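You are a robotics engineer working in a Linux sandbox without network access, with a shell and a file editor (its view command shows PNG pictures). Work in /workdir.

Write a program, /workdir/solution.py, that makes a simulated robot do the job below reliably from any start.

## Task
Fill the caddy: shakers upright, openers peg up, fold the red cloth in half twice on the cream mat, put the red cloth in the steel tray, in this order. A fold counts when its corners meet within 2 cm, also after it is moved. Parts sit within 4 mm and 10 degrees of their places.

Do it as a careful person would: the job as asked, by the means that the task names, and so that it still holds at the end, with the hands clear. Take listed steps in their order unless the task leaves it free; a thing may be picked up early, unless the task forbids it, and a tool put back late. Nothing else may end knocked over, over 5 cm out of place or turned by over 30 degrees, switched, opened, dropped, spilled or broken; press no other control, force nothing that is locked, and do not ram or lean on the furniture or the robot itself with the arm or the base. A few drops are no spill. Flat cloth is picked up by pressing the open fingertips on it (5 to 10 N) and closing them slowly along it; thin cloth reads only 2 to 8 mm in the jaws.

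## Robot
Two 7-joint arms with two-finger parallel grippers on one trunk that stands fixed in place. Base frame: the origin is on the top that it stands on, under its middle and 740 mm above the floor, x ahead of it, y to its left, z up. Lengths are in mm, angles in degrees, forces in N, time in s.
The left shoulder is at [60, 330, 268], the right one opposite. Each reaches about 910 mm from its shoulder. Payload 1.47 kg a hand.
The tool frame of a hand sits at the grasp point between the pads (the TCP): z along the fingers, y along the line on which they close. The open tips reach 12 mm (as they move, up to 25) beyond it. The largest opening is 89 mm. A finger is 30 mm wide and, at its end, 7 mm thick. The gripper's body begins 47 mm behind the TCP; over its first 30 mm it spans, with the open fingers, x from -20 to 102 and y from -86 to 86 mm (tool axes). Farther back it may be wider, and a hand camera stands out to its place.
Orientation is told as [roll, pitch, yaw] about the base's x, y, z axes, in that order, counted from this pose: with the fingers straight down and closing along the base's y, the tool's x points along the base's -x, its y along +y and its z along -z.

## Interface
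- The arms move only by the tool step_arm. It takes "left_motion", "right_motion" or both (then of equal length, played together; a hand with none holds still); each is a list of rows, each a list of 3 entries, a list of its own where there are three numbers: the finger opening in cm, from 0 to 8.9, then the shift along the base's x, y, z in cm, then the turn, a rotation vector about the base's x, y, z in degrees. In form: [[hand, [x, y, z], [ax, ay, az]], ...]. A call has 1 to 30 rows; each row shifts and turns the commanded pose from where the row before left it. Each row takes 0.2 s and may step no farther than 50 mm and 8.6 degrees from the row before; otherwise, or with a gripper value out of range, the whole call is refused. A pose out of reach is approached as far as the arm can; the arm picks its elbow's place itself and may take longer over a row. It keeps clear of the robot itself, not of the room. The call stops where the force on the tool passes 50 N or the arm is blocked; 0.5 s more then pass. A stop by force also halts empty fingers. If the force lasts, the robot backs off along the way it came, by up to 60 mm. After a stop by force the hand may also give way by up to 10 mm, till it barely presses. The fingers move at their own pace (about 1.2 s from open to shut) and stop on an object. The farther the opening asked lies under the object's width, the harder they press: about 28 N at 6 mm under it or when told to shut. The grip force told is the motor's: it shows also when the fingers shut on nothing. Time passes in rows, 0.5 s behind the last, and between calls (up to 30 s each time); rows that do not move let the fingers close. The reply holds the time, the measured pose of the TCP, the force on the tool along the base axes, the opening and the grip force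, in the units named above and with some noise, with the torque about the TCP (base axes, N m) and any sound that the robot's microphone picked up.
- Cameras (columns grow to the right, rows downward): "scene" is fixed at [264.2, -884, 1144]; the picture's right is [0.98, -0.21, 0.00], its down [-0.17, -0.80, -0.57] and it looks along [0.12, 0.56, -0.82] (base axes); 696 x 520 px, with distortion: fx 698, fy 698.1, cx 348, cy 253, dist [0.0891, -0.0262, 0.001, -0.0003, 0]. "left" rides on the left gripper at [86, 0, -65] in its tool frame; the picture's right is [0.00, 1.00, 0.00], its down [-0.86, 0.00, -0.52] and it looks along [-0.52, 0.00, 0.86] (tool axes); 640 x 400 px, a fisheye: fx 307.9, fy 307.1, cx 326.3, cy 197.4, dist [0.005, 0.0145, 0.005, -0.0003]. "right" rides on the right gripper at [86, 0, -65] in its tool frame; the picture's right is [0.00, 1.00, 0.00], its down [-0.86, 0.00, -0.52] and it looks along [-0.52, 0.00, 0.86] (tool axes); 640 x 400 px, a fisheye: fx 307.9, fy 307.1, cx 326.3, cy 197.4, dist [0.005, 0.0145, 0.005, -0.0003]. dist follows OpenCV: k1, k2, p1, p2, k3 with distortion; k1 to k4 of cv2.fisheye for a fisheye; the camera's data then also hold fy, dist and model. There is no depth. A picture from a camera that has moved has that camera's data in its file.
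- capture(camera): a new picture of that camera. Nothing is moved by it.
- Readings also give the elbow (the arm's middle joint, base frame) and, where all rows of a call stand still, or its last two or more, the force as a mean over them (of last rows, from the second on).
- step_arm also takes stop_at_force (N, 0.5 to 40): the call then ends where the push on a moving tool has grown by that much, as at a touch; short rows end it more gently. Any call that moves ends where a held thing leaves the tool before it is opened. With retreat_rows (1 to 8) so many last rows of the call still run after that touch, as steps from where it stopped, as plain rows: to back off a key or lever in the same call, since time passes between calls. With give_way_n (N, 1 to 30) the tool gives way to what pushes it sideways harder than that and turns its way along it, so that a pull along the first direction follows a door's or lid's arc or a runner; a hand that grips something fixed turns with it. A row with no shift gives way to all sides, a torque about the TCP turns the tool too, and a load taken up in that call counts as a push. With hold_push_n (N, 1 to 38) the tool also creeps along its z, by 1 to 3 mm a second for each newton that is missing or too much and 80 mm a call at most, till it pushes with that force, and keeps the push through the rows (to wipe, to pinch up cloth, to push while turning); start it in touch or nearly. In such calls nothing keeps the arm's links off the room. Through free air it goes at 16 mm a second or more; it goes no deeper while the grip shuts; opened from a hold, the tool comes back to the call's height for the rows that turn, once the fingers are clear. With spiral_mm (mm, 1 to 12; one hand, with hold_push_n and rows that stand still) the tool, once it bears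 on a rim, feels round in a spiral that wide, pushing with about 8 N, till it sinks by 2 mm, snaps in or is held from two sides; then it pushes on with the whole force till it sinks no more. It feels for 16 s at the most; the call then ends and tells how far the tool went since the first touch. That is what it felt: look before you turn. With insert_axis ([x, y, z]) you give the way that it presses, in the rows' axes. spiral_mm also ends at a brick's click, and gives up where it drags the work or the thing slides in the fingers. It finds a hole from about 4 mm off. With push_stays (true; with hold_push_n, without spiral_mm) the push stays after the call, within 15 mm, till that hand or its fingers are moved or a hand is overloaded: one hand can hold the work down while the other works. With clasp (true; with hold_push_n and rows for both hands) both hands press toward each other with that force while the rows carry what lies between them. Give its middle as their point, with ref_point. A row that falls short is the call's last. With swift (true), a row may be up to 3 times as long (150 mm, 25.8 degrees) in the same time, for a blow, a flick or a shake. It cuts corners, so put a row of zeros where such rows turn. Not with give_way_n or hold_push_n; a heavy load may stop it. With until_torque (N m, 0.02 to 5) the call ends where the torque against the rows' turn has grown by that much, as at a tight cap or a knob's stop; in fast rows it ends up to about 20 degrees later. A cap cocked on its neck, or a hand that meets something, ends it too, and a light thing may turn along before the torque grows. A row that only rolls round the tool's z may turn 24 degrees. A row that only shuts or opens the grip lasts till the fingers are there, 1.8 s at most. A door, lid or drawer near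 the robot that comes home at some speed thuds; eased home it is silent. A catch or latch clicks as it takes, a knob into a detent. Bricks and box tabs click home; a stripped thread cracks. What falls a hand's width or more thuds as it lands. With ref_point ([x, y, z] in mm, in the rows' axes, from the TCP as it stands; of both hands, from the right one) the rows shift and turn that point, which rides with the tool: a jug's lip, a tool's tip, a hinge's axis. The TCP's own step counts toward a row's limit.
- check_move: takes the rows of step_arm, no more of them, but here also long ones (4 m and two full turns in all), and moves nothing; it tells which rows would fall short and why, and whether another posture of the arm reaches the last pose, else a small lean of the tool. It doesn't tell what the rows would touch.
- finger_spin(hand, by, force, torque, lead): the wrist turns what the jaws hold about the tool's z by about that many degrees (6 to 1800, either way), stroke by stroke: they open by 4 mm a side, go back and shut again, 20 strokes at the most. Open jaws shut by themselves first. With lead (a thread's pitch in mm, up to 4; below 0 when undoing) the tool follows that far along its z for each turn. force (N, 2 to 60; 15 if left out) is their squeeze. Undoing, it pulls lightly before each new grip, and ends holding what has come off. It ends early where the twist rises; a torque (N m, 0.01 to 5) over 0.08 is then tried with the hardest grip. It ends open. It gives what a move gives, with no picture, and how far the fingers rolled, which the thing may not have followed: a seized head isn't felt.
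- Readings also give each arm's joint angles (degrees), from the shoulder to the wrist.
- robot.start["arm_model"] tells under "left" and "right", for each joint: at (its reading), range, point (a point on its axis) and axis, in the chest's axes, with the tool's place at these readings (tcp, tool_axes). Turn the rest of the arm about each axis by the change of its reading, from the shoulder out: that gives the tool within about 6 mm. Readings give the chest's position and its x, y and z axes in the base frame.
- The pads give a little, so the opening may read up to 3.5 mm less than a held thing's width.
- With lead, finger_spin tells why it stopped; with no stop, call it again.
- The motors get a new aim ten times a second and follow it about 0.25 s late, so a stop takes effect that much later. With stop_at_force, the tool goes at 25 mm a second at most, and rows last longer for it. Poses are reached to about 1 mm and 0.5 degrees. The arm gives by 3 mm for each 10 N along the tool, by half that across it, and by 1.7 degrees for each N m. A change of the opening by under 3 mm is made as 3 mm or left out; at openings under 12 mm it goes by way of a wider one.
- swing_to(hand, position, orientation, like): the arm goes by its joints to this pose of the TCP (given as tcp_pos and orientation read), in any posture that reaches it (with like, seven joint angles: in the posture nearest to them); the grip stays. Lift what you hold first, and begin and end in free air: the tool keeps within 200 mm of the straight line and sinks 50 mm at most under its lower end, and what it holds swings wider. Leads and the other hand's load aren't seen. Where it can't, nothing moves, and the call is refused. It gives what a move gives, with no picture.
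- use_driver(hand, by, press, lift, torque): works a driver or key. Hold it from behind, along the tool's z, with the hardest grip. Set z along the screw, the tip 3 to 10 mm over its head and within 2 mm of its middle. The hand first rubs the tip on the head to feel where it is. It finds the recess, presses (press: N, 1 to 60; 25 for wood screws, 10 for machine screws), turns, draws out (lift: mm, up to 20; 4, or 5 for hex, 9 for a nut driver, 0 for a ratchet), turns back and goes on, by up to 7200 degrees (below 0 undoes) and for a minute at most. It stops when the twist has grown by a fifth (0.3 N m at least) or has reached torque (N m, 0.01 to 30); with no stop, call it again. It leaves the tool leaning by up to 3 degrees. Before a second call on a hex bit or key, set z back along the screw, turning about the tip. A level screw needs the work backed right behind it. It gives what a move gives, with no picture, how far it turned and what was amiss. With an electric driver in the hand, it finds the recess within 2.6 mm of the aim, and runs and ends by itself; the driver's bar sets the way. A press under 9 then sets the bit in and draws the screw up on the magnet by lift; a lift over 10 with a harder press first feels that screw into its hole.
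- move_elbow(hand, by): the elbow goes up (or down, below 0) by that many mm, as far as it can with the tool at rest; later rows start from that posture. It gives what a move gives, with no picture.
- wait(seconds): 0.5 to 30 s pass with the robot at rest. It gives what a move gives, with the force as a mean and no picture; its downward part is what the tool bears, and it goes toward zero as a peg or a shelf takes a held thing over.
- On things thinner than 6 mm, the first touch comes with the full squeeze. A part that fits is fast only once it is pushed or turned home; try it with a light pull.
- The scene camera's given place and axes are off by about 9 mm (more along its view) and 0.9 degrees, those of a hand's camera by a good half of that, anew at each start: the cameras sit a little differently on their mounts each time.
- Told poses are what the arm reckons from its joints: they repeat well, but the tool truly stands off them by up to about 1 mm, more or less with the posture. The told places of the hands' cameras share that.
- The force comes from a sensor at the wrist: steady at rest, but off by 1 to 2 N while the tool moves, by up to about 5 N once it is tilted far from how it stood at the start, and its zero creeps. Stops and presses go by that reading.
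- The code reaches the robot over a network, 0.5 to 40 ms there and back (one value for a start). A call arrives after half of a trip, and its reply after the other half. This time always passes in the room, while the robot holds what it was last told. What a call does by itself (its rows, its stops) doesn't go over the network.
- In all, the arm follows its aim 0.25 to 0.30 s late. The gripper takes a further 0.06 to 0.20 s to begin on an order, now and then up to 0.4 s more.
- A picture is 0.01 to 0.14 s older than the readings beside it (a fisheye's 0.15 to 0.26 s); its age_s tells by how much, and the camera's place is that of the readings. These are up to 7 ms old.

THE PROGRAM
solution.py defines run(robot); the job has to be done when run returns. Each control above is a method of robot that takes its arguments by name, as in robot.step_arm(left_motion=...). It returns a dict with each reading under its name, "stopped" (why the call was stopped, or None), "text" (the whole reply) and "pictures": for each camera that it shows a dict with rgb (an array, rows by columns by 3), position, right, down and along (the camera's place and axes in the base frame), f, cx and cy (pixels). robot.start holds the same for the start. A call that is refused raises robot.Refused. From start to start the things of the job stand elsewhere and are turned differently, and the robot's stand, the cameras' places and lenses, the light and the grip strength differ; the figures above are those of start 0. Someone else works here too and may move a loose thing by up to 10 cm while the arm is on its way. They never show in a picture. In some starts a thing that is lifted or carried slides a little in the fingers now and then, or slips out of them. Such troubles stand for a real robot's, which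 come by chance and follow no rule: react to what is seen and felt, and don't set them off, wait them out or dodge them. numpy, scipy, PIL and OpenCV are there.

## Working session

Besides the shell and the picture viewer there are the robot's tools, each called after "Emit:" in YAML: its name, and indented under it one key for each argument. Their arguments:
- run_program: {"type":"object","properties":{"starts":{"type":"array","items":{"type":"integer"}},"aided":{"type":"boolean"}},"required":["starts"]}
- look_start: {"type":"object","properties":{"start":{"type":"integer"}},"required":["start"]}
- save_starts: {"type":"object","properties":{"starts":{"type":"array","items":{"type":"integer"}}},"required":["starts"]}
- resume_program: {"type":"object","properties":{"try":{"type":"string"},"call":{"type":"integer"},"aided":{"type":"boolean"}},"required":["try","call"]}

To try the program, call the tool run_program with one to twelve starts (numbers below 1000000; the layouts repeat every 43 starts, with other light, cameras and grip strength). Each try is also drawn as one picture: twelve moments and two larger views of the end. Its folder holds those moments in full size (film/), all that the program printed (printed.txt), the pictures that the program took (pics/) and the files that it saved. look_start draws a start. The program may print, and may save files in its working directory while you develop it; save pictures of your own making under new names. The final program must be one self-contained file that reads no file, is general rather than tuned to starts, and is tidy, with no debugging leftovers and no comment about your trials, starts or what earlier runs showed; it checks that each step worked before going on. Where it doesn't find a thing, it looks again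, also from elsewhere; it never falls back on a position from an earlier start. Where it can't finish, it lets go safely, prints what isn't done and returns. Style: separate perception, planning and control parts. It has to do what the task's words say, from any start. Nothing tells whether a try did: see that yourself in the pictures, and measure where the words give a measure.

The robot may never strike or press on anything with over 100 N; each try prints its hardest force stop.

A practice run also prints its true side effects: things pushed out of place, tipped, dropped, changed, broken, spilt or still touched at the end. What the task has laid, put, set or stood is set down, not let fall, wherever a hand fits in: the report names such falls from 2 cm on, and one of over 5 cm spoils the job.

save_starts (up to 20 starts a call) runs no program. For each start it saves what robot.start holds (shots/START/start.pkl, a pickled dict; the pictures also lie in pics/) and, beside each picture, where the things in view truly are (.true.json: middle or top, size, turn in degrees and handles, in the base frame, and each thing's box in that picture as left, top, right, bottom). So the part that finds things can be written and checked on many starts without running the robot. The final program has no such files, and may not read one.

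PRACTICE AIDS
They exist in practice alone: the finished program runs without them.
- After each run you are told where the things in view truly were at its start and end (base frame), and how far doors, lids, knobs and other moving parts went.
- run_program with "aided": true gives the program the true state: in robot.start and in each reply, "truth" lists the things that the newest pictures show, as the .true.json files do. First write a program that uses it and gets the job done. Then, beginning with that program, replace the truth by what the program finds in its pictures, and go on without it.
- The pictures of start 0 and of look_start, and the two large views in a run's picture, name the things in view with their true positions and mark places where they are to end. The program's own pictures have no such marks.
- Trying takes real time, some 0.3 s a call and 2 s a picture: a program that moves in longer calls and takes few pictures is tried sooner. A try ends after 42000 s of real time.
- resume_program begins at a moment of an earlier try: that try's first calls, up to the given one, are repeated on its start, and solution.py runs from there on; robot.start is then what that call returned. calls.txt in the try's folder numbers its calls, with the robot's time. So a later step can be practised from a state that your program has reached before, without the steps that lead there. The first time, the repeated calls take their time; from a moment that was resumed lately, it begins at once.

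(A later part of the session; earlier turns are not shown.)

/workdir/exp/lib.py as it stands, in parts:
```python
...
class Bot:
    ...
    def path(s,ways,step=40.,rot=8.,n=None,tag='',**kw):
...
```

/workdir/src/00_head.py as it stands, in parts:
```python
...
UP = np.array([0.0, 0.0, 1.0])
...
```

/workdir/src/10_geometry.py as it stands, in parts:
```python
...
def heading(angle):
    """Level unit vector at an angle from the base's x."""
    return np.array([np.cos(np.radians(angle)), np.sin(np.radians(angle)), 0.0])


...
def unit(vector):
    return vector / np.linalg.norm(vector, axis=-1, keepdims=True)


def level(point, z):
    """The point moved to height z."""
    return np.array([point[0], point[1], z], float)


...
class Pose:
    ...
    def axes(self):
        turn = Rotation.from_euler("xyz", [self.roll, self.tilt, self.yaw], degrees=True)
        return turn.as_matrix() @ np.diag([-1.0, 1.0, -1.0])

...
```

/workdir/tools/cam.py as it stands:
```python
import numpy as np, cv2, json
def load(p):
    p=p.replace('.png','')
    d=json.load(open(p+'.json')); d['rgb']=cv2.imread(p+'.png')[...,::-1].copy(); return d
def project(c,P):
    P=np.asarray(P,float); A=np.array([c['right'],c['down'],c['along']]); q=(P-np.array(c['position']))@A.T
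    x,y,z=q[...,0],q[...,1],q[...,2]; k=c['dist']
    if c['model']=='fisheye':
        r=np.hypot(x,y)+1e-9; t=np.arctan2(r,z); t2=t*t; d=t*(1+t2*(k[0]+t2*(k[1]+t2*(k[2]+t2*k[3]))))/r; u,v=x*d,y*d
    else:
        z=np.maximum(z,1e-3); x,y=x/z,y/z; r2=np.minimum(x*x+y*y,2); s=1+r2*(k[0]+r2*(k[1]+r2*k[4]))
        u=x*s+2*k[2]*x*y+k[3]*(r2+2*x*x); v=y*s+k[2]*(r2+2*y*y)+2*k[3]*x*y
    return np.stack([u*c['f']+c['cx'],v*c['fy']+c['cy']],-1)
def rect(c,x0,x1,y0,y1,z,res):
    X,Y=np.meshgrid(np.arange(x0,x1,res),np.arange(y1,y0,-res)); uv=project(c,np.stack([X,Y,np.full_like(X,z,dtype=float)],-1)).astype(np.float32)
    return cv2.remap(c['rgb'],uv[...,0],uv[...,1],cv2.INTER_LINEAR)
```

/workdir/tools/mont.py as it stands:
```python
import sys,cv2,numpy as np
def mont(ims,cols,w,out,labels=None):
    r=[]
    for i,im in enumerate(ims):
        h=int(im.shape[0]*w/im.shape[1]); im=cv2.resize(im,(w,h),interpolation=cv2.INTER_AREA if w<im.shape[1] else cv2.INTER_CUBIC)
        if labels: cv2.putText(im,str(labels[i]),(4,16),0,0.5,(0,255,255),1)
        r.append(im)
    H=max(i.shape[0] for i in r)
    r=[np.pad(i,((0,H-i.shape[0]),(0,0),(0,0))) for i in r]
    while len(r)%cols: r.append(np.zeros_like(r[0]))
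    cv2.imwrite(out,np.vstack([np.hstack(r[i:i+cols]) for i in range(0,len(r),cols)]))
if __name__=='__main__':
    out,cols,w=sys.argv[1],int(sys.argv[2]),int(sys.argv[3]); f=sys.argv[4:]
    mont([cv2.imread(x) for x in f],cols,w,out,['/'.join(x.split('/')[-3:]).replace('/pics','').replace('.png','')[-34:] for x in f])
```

```bash
cd /workdir; grep -l "leant" runs/010_start*/out.txt; grep -h "leant" runs/010_start*/out.txt | cut -c1-120 | head -8; cat > /tmp/a.py <<'E'
import sys,glob,numpy as np,cv2
sys.path.insert(0,'/workdir/tools')
from cam import *
from mont import mont
ims=[];lab=[]
for s in (43,64,65,47,62,66):
    fs=sorted(glob.glob(f'/workdir/runs/010_start{s}/pics/*right.png'))
    acc=[]
    for f in (fs[1],fs[2],fs[4],fs[6]):
        c=load(f); acc.append(rect(c,-200,1000,-700,600,0,2.5))
    A=np.array(acc).astype(float); A[A.sum(-1)<90]=np.nan
    im=np.nan_to_num(np.nanmedian(A,0)).astype(np.uint8).copy()
    for x in range(-200,1000,200): cv2.line(im,(int((x+200)/2.5),0),(int((x+200)/2.5),520),(255,255,0),1)
    for y in range(-600,601,200): cv2.line(im,(0,int((600-y)/2.5)),(480,int((600-y)/2.5)),(255,255,0),1)
    ims.append(im[...,::-1].copy()); lab.append(str(s))
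mont(ims,3,480,'/workdir/view/m1.png',lab)
E
python3 /tmp/a.py 2>/dev/null
```

```text
runs/010_start47/out.txt
runs/010_start62/out.txt
runs/010_start66/out.txt
runs/010_start79/out.txt
#36 [46.1] step_arm18  l p[394.1, 203.7, 255.2] o[-0.5, 57.0, 94.0] F[1.0, -0.5, 1.5] w26.5 g0.1 j[46, -38, -50, 151, 36
#38 [49.4] step_arm13  r p[400.9, -61.5, 250.2] o[0.0, 0.1, 89.6] F[0.1, -0.1, 0.2] w26.5 g0.1 j[7, -9, 29, 122, 4, 66, 
#40 [51.6] step_arm8  r p[399.8, -59.4, 250.0] o[-0.1, 0.1, 90.2] F[-0.1, -0.1, 0.1] w88.8 g0.1 j[7, -9, 30, 121, 4, 66,
#36 [48.4] step_arm18  l p[387.1, 239.9, 275.3] o[4.7, 42.2, 118.7] F[0.1, -0.3, -0.1] w26.1 g0.1 j[37, -52, -38, 156, 1
#38 [51.7] step_arm13  r p[400.5, -62.3, 249.5] o[0.3, 0.0, 90.0] F[0.3, 0.5, -0.4] w25.5 g0.1 j[18, -8, 19, 122, 3, 66,
#40 [53.9] step_arm8  r p[399.4, -59.6, 250.3] o[0.0, 0.1, 89.9] F[0.3, 0.5, 0.0] w88.8 g0.1 j[18, -8, 19, 122, 3, 66, 1
#36 [42.9] step_arm18  l p[380.4, 182.3, 251.3] o[-0.3, 58.3, 90.3] F[2.5, 0.5, 0.1] w26.0 g0.1 j[38, -31, -41, 151, 45,
#36 [45.8] step_arm18  l p[390.1, 194.8, 250.7] o[-0.5, 57.2, 90.7] F[1.0, 0.7, 0.3] w25.6 g0.0 j[56, -43, -58, 151, 28,
```

View /workdir/view/m1.png

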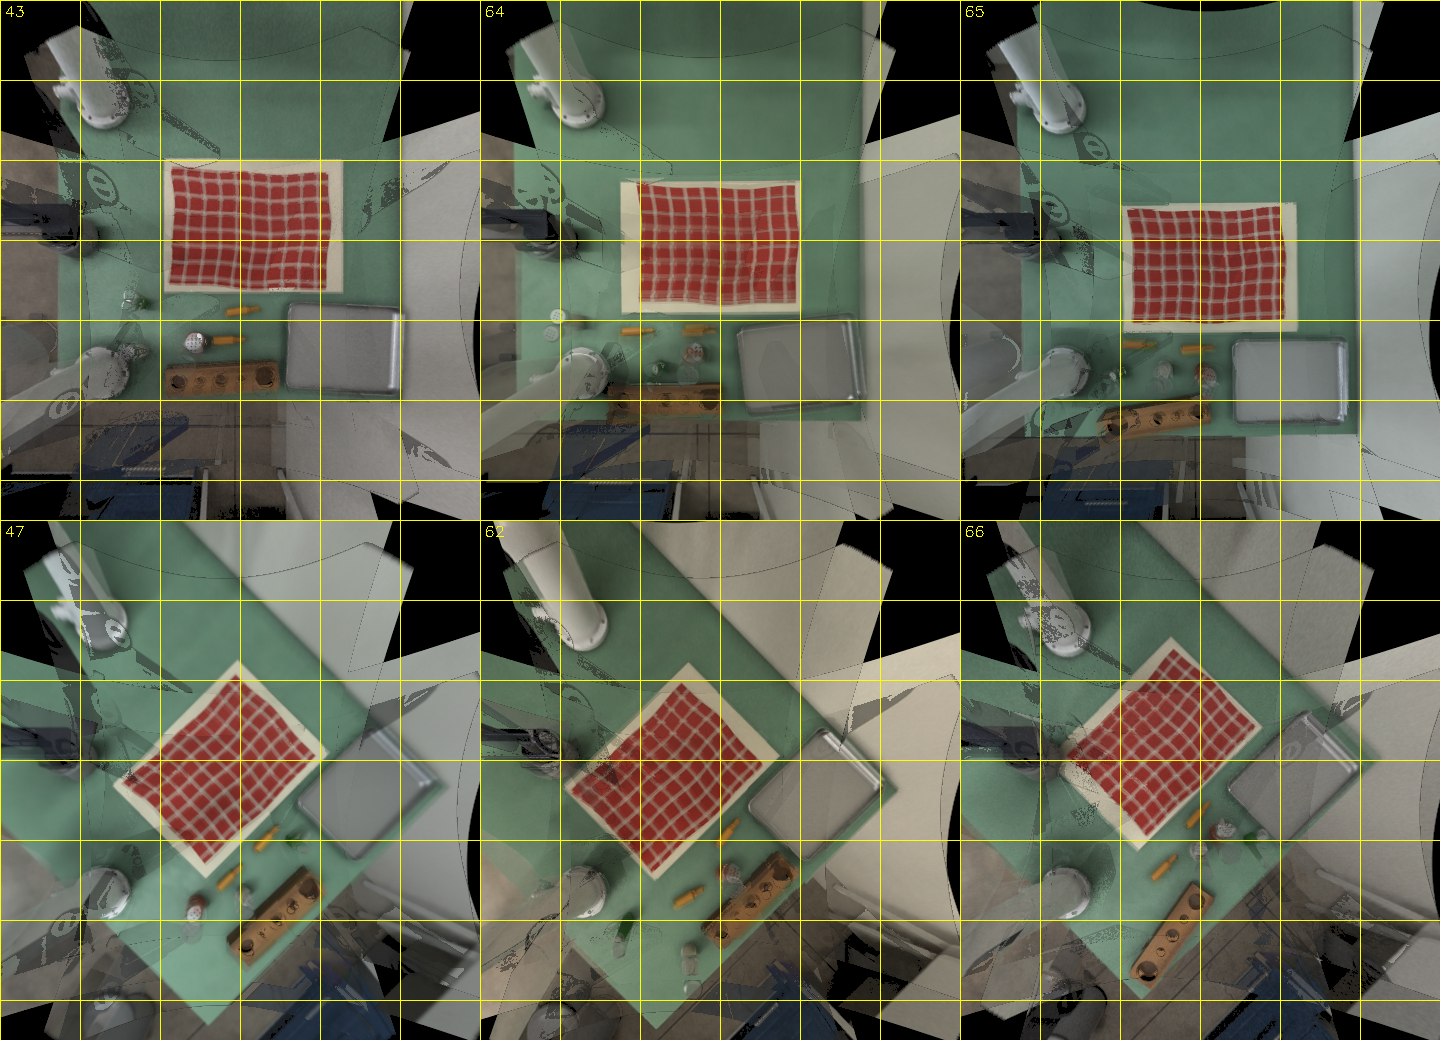

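```bash
cd /workdir; cat > src/20_camera.py <<'E'


# ---------------------------------------------------------------- perception: pictures

class Picture:
    """A fisheye picture with its camera. `mount` corrects the told place of the camera:
    a shift in mm and a turn in degrees, both in the camera's axes."""

    def __init__(self, shot, mount):
        self.shot = shot
        told = np.array([shot["right"], shot["down"], shot["along"]], float).T
        self.position = np.array(shot["position"], float) + told @ mount[:3]
        self.axes = told @ Rotation.from_rotvec(mount[3:], degrees=True).as_matrix()
        self.focus = np.array([shot["f"], shot["fy"]])
        self.middle = np.array([shot["cx"], shot["cy"]])
        self.rgb = shot["rgb"]

    def _distorted(self, angle):
        return angle * np.polyval([*self.shot["dist"][::-1], 1.0], angle ** 2)

    def project(self, points):
        seen = (points - self.position) @ self.axes
        aside = np.hypot(seen[..., 0], seen[..., 1]) + 1e-9
        scale = self._distorted(np.minimum(np.arctan2(aside, seen[..., 2]), 1.6)) / aside
        return seen[..., :2] * scale[..., None] * self.focus + self.middle

    def on_plane(self, pixels, z):
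        """Where the rays through the pixels meet the level plane at height z."""
        flat = (pixels - self.middle) / self.focus
        radius = np.linalg.norm(flat, axis=-1, keepdims=True) + 1e-9
        angles = np.linspace(0.0, 1.6, 800)
        angle = np.interp(radius, self._distorted(angles), angles)
        rays = np.concatenate([flat / radius * np.sin(angle), np.cos(angle)], -1) @ self.axes.T
        return self.position + rays * (z - self.position[2]) / np.minimum(rays[..., 2:], -1e-3)

    def sample(self, layer, points, outside=np.nan):
        """The values of a per-pixel layer where the points appear."""
        pixels = self.project(points)
        at = [pixels[..., 1], pixels[..., 0]]
        return ndimage.map_coordinates(layer, at, order=1, cval=outside)


class Grid:
    """A level raster of points round a middle; its columns run along `angle`."""

    def __init__(self, middle, size, pitch, angle=0.0):
        self.across = np.array([heading(angle), heading(angle + 90)]) * pitch
        self.shape = np.round(np.array(size) / pitch).astype(int) | 1
        self.origin = middle - (self.shape - 1) / 2 @ self.across
        self.pitch = pitch
        self.points = self.place(np.stack(np.meshgrid(*map(np.arange, self.shape)), -1))

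    def place(self, cells):
        """The points at (column, row) cells."""
        return self.origin + np.asarray(cells) @ self.across


def peak(scores):
    """The (column, row) of the highest score, to a fraction of a cell, and that score."""
    row, column = np.unravel_index(np.argmax(scores), scores.shape)
    cell = []
    for line, i in ((scores[row], column), (scores[:, column], row)):
        bend = line[i - 1] - 2 * line[i] + line[i + 1] if 0 < i < len(line) - 1 else 0.0
        cell.append(i + (line[i - 1] - line[i + 1]) / (2 * bend) if bend < 0 else i)
    return np.array(cell, float), float(scores[row, column])
E
cat > dev/data.py <<'E'
import sys,glob,json,pickle,numpy as np,cv2,re,ast
sys.path.insert(0,'/workdir/tools'); from cam import load; from mont import mont
def src(*names):
    return '\n'.join(open(f).read() for n in names for f in sorted(glob.glob(f'/workdir/src/{n}*.py')))
def shots(run,cam='right'): return [load(f) for f in sorted(glob.glob(f'{run}/pics/*_{cam}.png'))]
def truth(run):
    T={}
    for n,name,kw,r in pickle.load(open(run+'/log.pkl','rb')):
        for t in r.get('truth') or []:
            k=t['name']
            if k=='peg opener':
                k=[q for q in('opener1','opener2') if q not in T or np.hypot(*(np.array(T[q]['centre'])-t['centre'])[:2])<20]
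                if not k: continue
                k=k[0]
            T.setdefault(k,t)
    return T
def show(ims,cols,w,lab=None,out='m1'): mont([np.ascontiguousarray(np.clip(np.nan_to_num(i),0,255).astype(np.uint8)[...,::-1]) if i.ndim==3 else cv2.cvtColor(np.clip(np.nan_to_num(i),0,255).astype(np.uint8),cv2.COLOR_GRAY2BGR) for i in ims],cols,w,f'/workdir/view/{out}.png',lab or ['']*len(ims))
E
cat > /tmp/cal.py <<'E'
import sys; sys.path.insert(0,'/workdir/dev')
from data import *
exec(src('00','10','20'))
def calibrate(S,middle,Z=5.5,verbose=False):
    mount=np.zeros(6); grid=Grid(level(middle,Z),(480,480),1.0)
    for reach in (18,5):
        P=[Picture(s,mount) for s in S]; flats=[];ok=[]
        for p in P:
            rgb=p.rgb.astype(np.float32); ratio=np.log((rgb[...,0]+8)/(rgb[...,1]+8))
            red=cv2.morphologyEx((ratio>0.55).astype(np.uint8),cv2.MORPH_CLOSE,np.ones((25,25),np.uint8)).astype(np.float32)
            flats.append(p.sample(np.log(rgb[...,1]+8),grid.points,0.).astype(np.float32)); ok.append(ndimage.minimum_filter(p.sample(red,grid.points,0.)>0.9,35))
        h=20; tracks=[]
        ref=int(np.argmax([o.sum() for o in ok]))
        m=ok[ref].copy(); b=h+reach+1; m[:b]=m[-b:]=0; m[:,:b]=m[:,-b:]=0
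        F=cv2.goodFeaturesToTrack(cv2.GaussianBlur(flats[ref],(0,0),2),80,0.1,30,mask=m.astype(np.uint8),blockSize=21)[:,0].astype(int)
        pix=np.full((len(P),len(F),2),np.nan)
        for j,(x,y) in enumerate(F):
            for i,p in enumerate(P):
                if not ok[i][y,x]: continue
                c,sc=peak(cv2.matchTemplate(flats[i][y-h-reach:y+h+reach+1,x-h-reach:x+h+reach+1],flats[ref][y-h:y+h+1,x-h:x+h+1],cv2.TM_CCOEFF_NORMED))
                if sc>0.8: pix[i,j]=p.project(grid.place(c-reach+[x,y]))
        def res(m):
            Q=np.array([Picture(s,m).on_plane(px,Z) for s,px in zip(S,pix)])[...,:2]
            return np.r_[np.nan_to_num(Q-np.nanmean(Q,0)).ravel(),m/[5,5,5,.5,.5,.5]*0.5]
        r=least_squares(res,mount,loss='soft_l1',f_scale=0.5); mount=r.x
        if verbose: print(np.isfinite(pix[...,0]).sum(1),np.round(mount,2),'rms',np.sqrt((r.fun[:-6]**2).sum()/np.isfinite(pix).sum()).round(2))
    return mount
if __name__=='__main__':
  M={}
  for run in sorted(glob.glob('/workdir/runs/010_*')):
    S=shots(run); T=truth(run); print(run[-7:])
    M[run]=calibrate(S[1:7],T['red cloth']['centre'],verbose=True)
    print('   sub',np.round(calibrate([S[i] for i in(1,2,4,5)],T['red cloth']['centre'])-M[run],2))
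  pickle.dump(M,open('/tmp/mounts.pkl','wb'))
E
time python3 /tmp/cal.py 2>&1 | grep -v Warn | awk 'NR%4!=2'
```

```text
start43
[54 19 46 59 45 61] [ 0.1   4.88  2.87  0.14  0.22 -0.09] rms 0.22
   sub [ 0.64 -0.97  0.54 -0.14 -0.13  0.01]
start47
[36 32 36 45 34 47] [ 2.97  2.21 -1.    0.14  0.27  0.28] rms 0.23
   sub [ 0.78 -0.75 -0.27 -0.07 -0.11  0.02]
start49
[56 26 46 60 46 60] [-3.08 -0.49  3.12  0.01  0.49 -0.31] rms 0.41
   sub [ 0.62 -2.79  0.   -0.38 -0.17 -0.04]
start57
[50 22 45 58 45 55] [-0.11  0.17  1.   -0.14 -0.25  0.12] rms 0.25
   sub [ 0.5  -0.66 -0.01 -0.06 -0.08  0.  ]
start59
[57 19 48 62 46 59] [-2.19 -0.   -5.62 -0.04 -0.4  -0.15] rms 0.35
   sub [ 0.66 -0.55  0.34 -0.05 -0.12 -0.03]
start61
[55 28 46 60 46 60] [-2.7  -2.38 -2.03  0.31 -0.5   0.22] rms 0.17
   sub [ 0.43 -0.37  0.12 -0.06 -0.07  0.02]
start62
[37 32 38 50 42 52] [ 3.14  0.09  0.88  0.54 -0.16 -0.33] rms 0.2
   sub [-0.42 -1.11 -0.24 -0.15  0.02 -0.07]
start64
[56 24 43 57 46 57] [-0.92 -7.5   5.61 -0.45  0.57  0.32] rms 0.24
   sub [ 0.44  0.06  0.38  0.01 -0.08 -0.01]
start65
[59 33 47 59 44 60] [-0.94 -4.71 -4.91  0.08  0.29  0.54] rms 0.26
   sub [-0.34  0.25  0.5   0.05  0.01 -0.08]
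start66
[35 21 37 47 38 39] [-1.11  0.8  -3.25 -0.36 -0.27 -0.02] rms 0.37
   sub [-0.03 -0.48 -0.59 -0.02  0.03  0.05]
start75
[58 19 46 59 47 61] [ 0.12  1.69  1.5  -0.1   0.34 -0.31] rms 0.29
   sub [ 0.32 -0.38  0.23 -0.03 -0.08 -0.05]
start79
[41 33 38 49 39 50] [-1.23  1.43  3.33 -0.18 -0.22  0.22] rms 0.2
   sub [ 0.4  -0.27  0.26 -0.04 -0.08 -0.01]
real	0m24.761s
user	0m22.856s
sys	0m2.055s
```

```bash
cd /workdir; cat > /tmp/a.py <<'E'
import sys; sys.path.insert(0,'/workdir/dev')
from data import *
exec(src('00','10','20'))
M=pickle.load(open('/tmp/mounts.pkl','rb'))
ims=[];lab=[];caps=[]
for run in M:
    S=shots(run); T=truth(run); c=T['stall caddy']
    g=Grid(level(c['centre'],32),(290,90),0.5,c['yaw'])
    p=Picture(S[7],M[run]); im=np.stack([p.sample(p.rgb[...,k].astype(float),g.points,0.) for k in range(3)],-1); ims.append(im*1.6); lab.append(run[-2:])
    for n in('salt','mint','spice'):
        t=T[n+' shaker']; g=Grid(level(t['centre'],74),(60,60),0.4)
        best=min(S[7:],key=lambda s:np.linalg.norm(np.array(s['position'])-level(t['centre'],170))+1000*(not(0<(u:=Picture(s,M[run]).project(level(t['centre'],74)))[0]<640 and 0<u[1]<330)))
        p=Picture(best,M[run]); im=np.stack([p.sample(p.rgb[...,k].astype(float),g.points,0.) for k in range(3)],-1); im[75,::4]=im[::4,75]=(255,0,0); caps.append(im)
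show(ims,3,581,lab); show(caps,12,151,out='m2')
E
python3 /tmp/a.py; python3 -c "
import cv2,numpy as np
a=cv2.imread('view/m1.png');b=cv2.imread('view/m2.png');w=max(a.shape[1],b.shape[1]);p=lambda i:np.pad(i,((0,0),(0,w-i.shape[1]),(0,0)));cv2.imwrite('view/m1.png',np.vstack([p(a),p(b)]))"
```

```text
(no output)
```

View /workdir/view/m1.png

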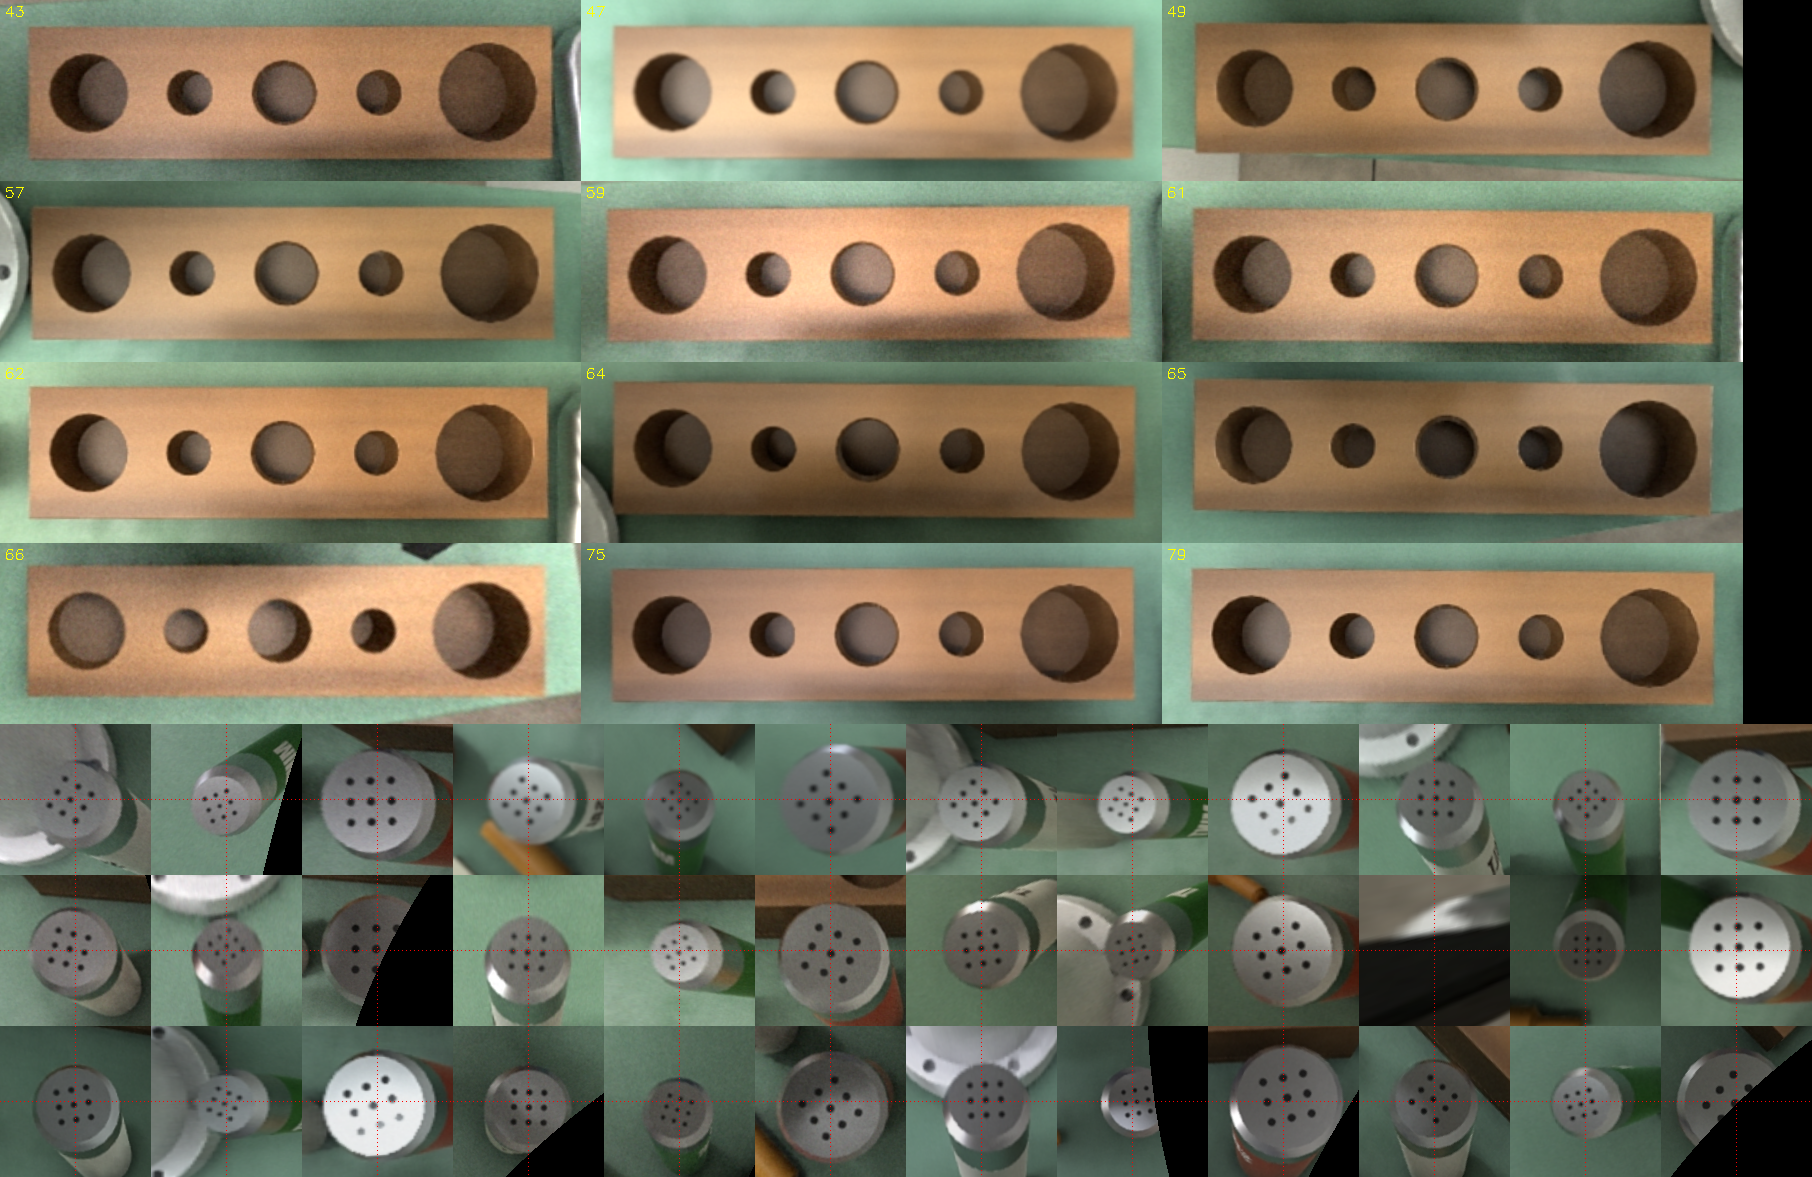

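```bash
cd /workdir; cat > /tmp/a.py <<'E'
import sys; sys.path.insert(0,'/workdir/dev')
from data import *
exec(src('00','10','20'))
M=pickle.load(open('/tmp/mounts.pkl','rb'))
rng=np.random.default_rng(0)
cols={'table':(0,200,0),'mat':(255,255,150),'cloth':(255,0,0),'caddy':(150,80,20),'opener':(255,160,0),'spice':(255,0,255),'mint':(0,255,255),'salt':(255,255,255),'cap':(100,100,255),'tray':(140,140,140)}
A=np.zeros((600,900,3),np.uint8);B=np.zeros((600,900,3),np.uint8); st={k:[] for k in cols}
for run in M:
    S=shots(run); T=truth(run)
    for s in S[1:7]+S[9:]:
        p=Picture(s,M[run]); L=np.log(cv2.GaussianBlur(p.rgb.astype(np.float32),(0,0),1)+6)
        C=np.stack([L[...,0]-L[...,1],L[...,2]-L[...,1],L[...,1]],-1)
        tab=np.median(C[(C[...,0]<-0.12)&(C[...,2]-0>3.5)&(C[...,1]<0.1)],0)
        if s is S[2]: print(run[-2:],'table',tab.round(2))
        def pts(k):
            m=T['cream mat']; u=heading(m['yaw']+90); v=heading(m['yaw']+180); r=rng.uniform(-1,1,(20,2))
            if k=='table': return level(m['top'],0)+r[:,:1]*200*u+(200+r[:,1:]*30)*v
            if k=='mat': return level(m['top'],4)+np.sign(r[:,:1])*213*u+r[:,1:]*150*v
            if k=='cloth': return level(m['top'],5)+r[:,:1]*150*u+r[:,1:]*100*v
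            if k=='caddy': c=T['stall caddy']; return level(c['centre'],32)+r[:,:1]*125*heading(c['yaw'])+np.sign(r[:,1:])*28*heading(c['yaw']+90)
            if k=='opener': c=T['opener1']; return level(c['centre'],10)+r[:,:1]*30*heading(c['yaw']+90)
            if k=='tray': c=T['steel tray']; return level(c['centre'],4)+r[:,:1]*100*heading(c['yaw'])+r[:,1:]*70*heading(c['yaw']+90)
            if k=='cap': return level(T['spice shaker']['centre'],75)+np.c_[r*12,np.zeros(20)]
            c=np.array(T[k+' shaker']['centre']); w=T[k+' shaker']['size'][0]/2; d=level(p.position-c,0)
            if np.linalg.norm(d)<100: return np.zeros((0,3))
            d=unit(d); return level(c,28)+r[:,:1]*22*UP+(d*0.85+np.cross(UP,d)*r[:,1:]*0.5)*w
        for k in cols:
            P=pts(k); P=P[p.project(P)[:,1]<260]
            c=np.stack([p.sample(C[...,i],P) for i in range(3)],-1)-tab; c=c[np.isfinite(c).all(1)]; st[k]+=list(c)
            for a,b,l in c: cv2.circle(A,(int(300+a*300),int(150-b*300)),1,cols[k],-1); cv2.circle(B,(int(300+a*300),int(250-l*200)),1,cols[k],-1)
for k in st: print(k,np.percentile(st[k],[10,50,90],axis=0).T.round(2).tolist())
show([A,B],2,900,['B/G vs R/G','brightness vs R/G'])
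E
python3 /tmp/a.py
```

```text
43 table [-0.2  -0.14  4.56]
47 table [-0.26 -0.14  4.89]
49 table [-0.23 -0.19  4.72]
57 table [-0.24 -0.18  4.61]
59 table [-0.18 -0.15  4.76]
61 table [-0.2  -0.19  4.82]
62 table [-0.19 -0.21  4.83]
64 table [-0.22 -0.19  4.63]
65 table [-0.26 -0.14  4.63]
66 table [-0.21 -0.15  4.84]
75 table [-0.21 -0.11  4.65]
79 table [-0.24 -0.14  4.94]
table [[-0.03, -0.01, 0.01], [-0.02, -0.0, 0.01], [-0.05, 0.07, 0.14]]
mat [[0.24, 0.26, 0.28], [0.02, 0.04, 0.05], [0.24, 0.4, 0.52]]
cloth [[0.41, 0.78, 1.21], [0.04, 0.07, 0.1], [-0.89, -0.35, 0.15]]
caddy [[0.44, 0.48, 0.51], [-0.22, -0.17, -0.09], [-0.64, -0.33, -0.09]]
opener [[0.51, 0.55, 0.59], [-0.61, -0.47, -0.37], [-0.32, -0.01, 0.14]]
spice [[0.44, 0.91, 1.04], [-0.25, -0.17, 0.02], [-1.29, -1.06, -0.36]]
mint [[-0.4, -0.33, -0.05], [-0.62, -0.52, -0.19], [-0.87, -0.66, -0.31]]
salt [[0.17, 0.2, 0.24], [0.0, 0.02, 0.06], [-0.38, -0.13, 0.08]]
cap [[0.19, 0.22, 0.24], [0.1, 0.13, 0.16], [-0.25, 0.03, 0.63]]
tray [[0.21, 0.23, 0.24], [0.11, 0.12, 0.14], [-0.03, 0.08, 0.21]]
```

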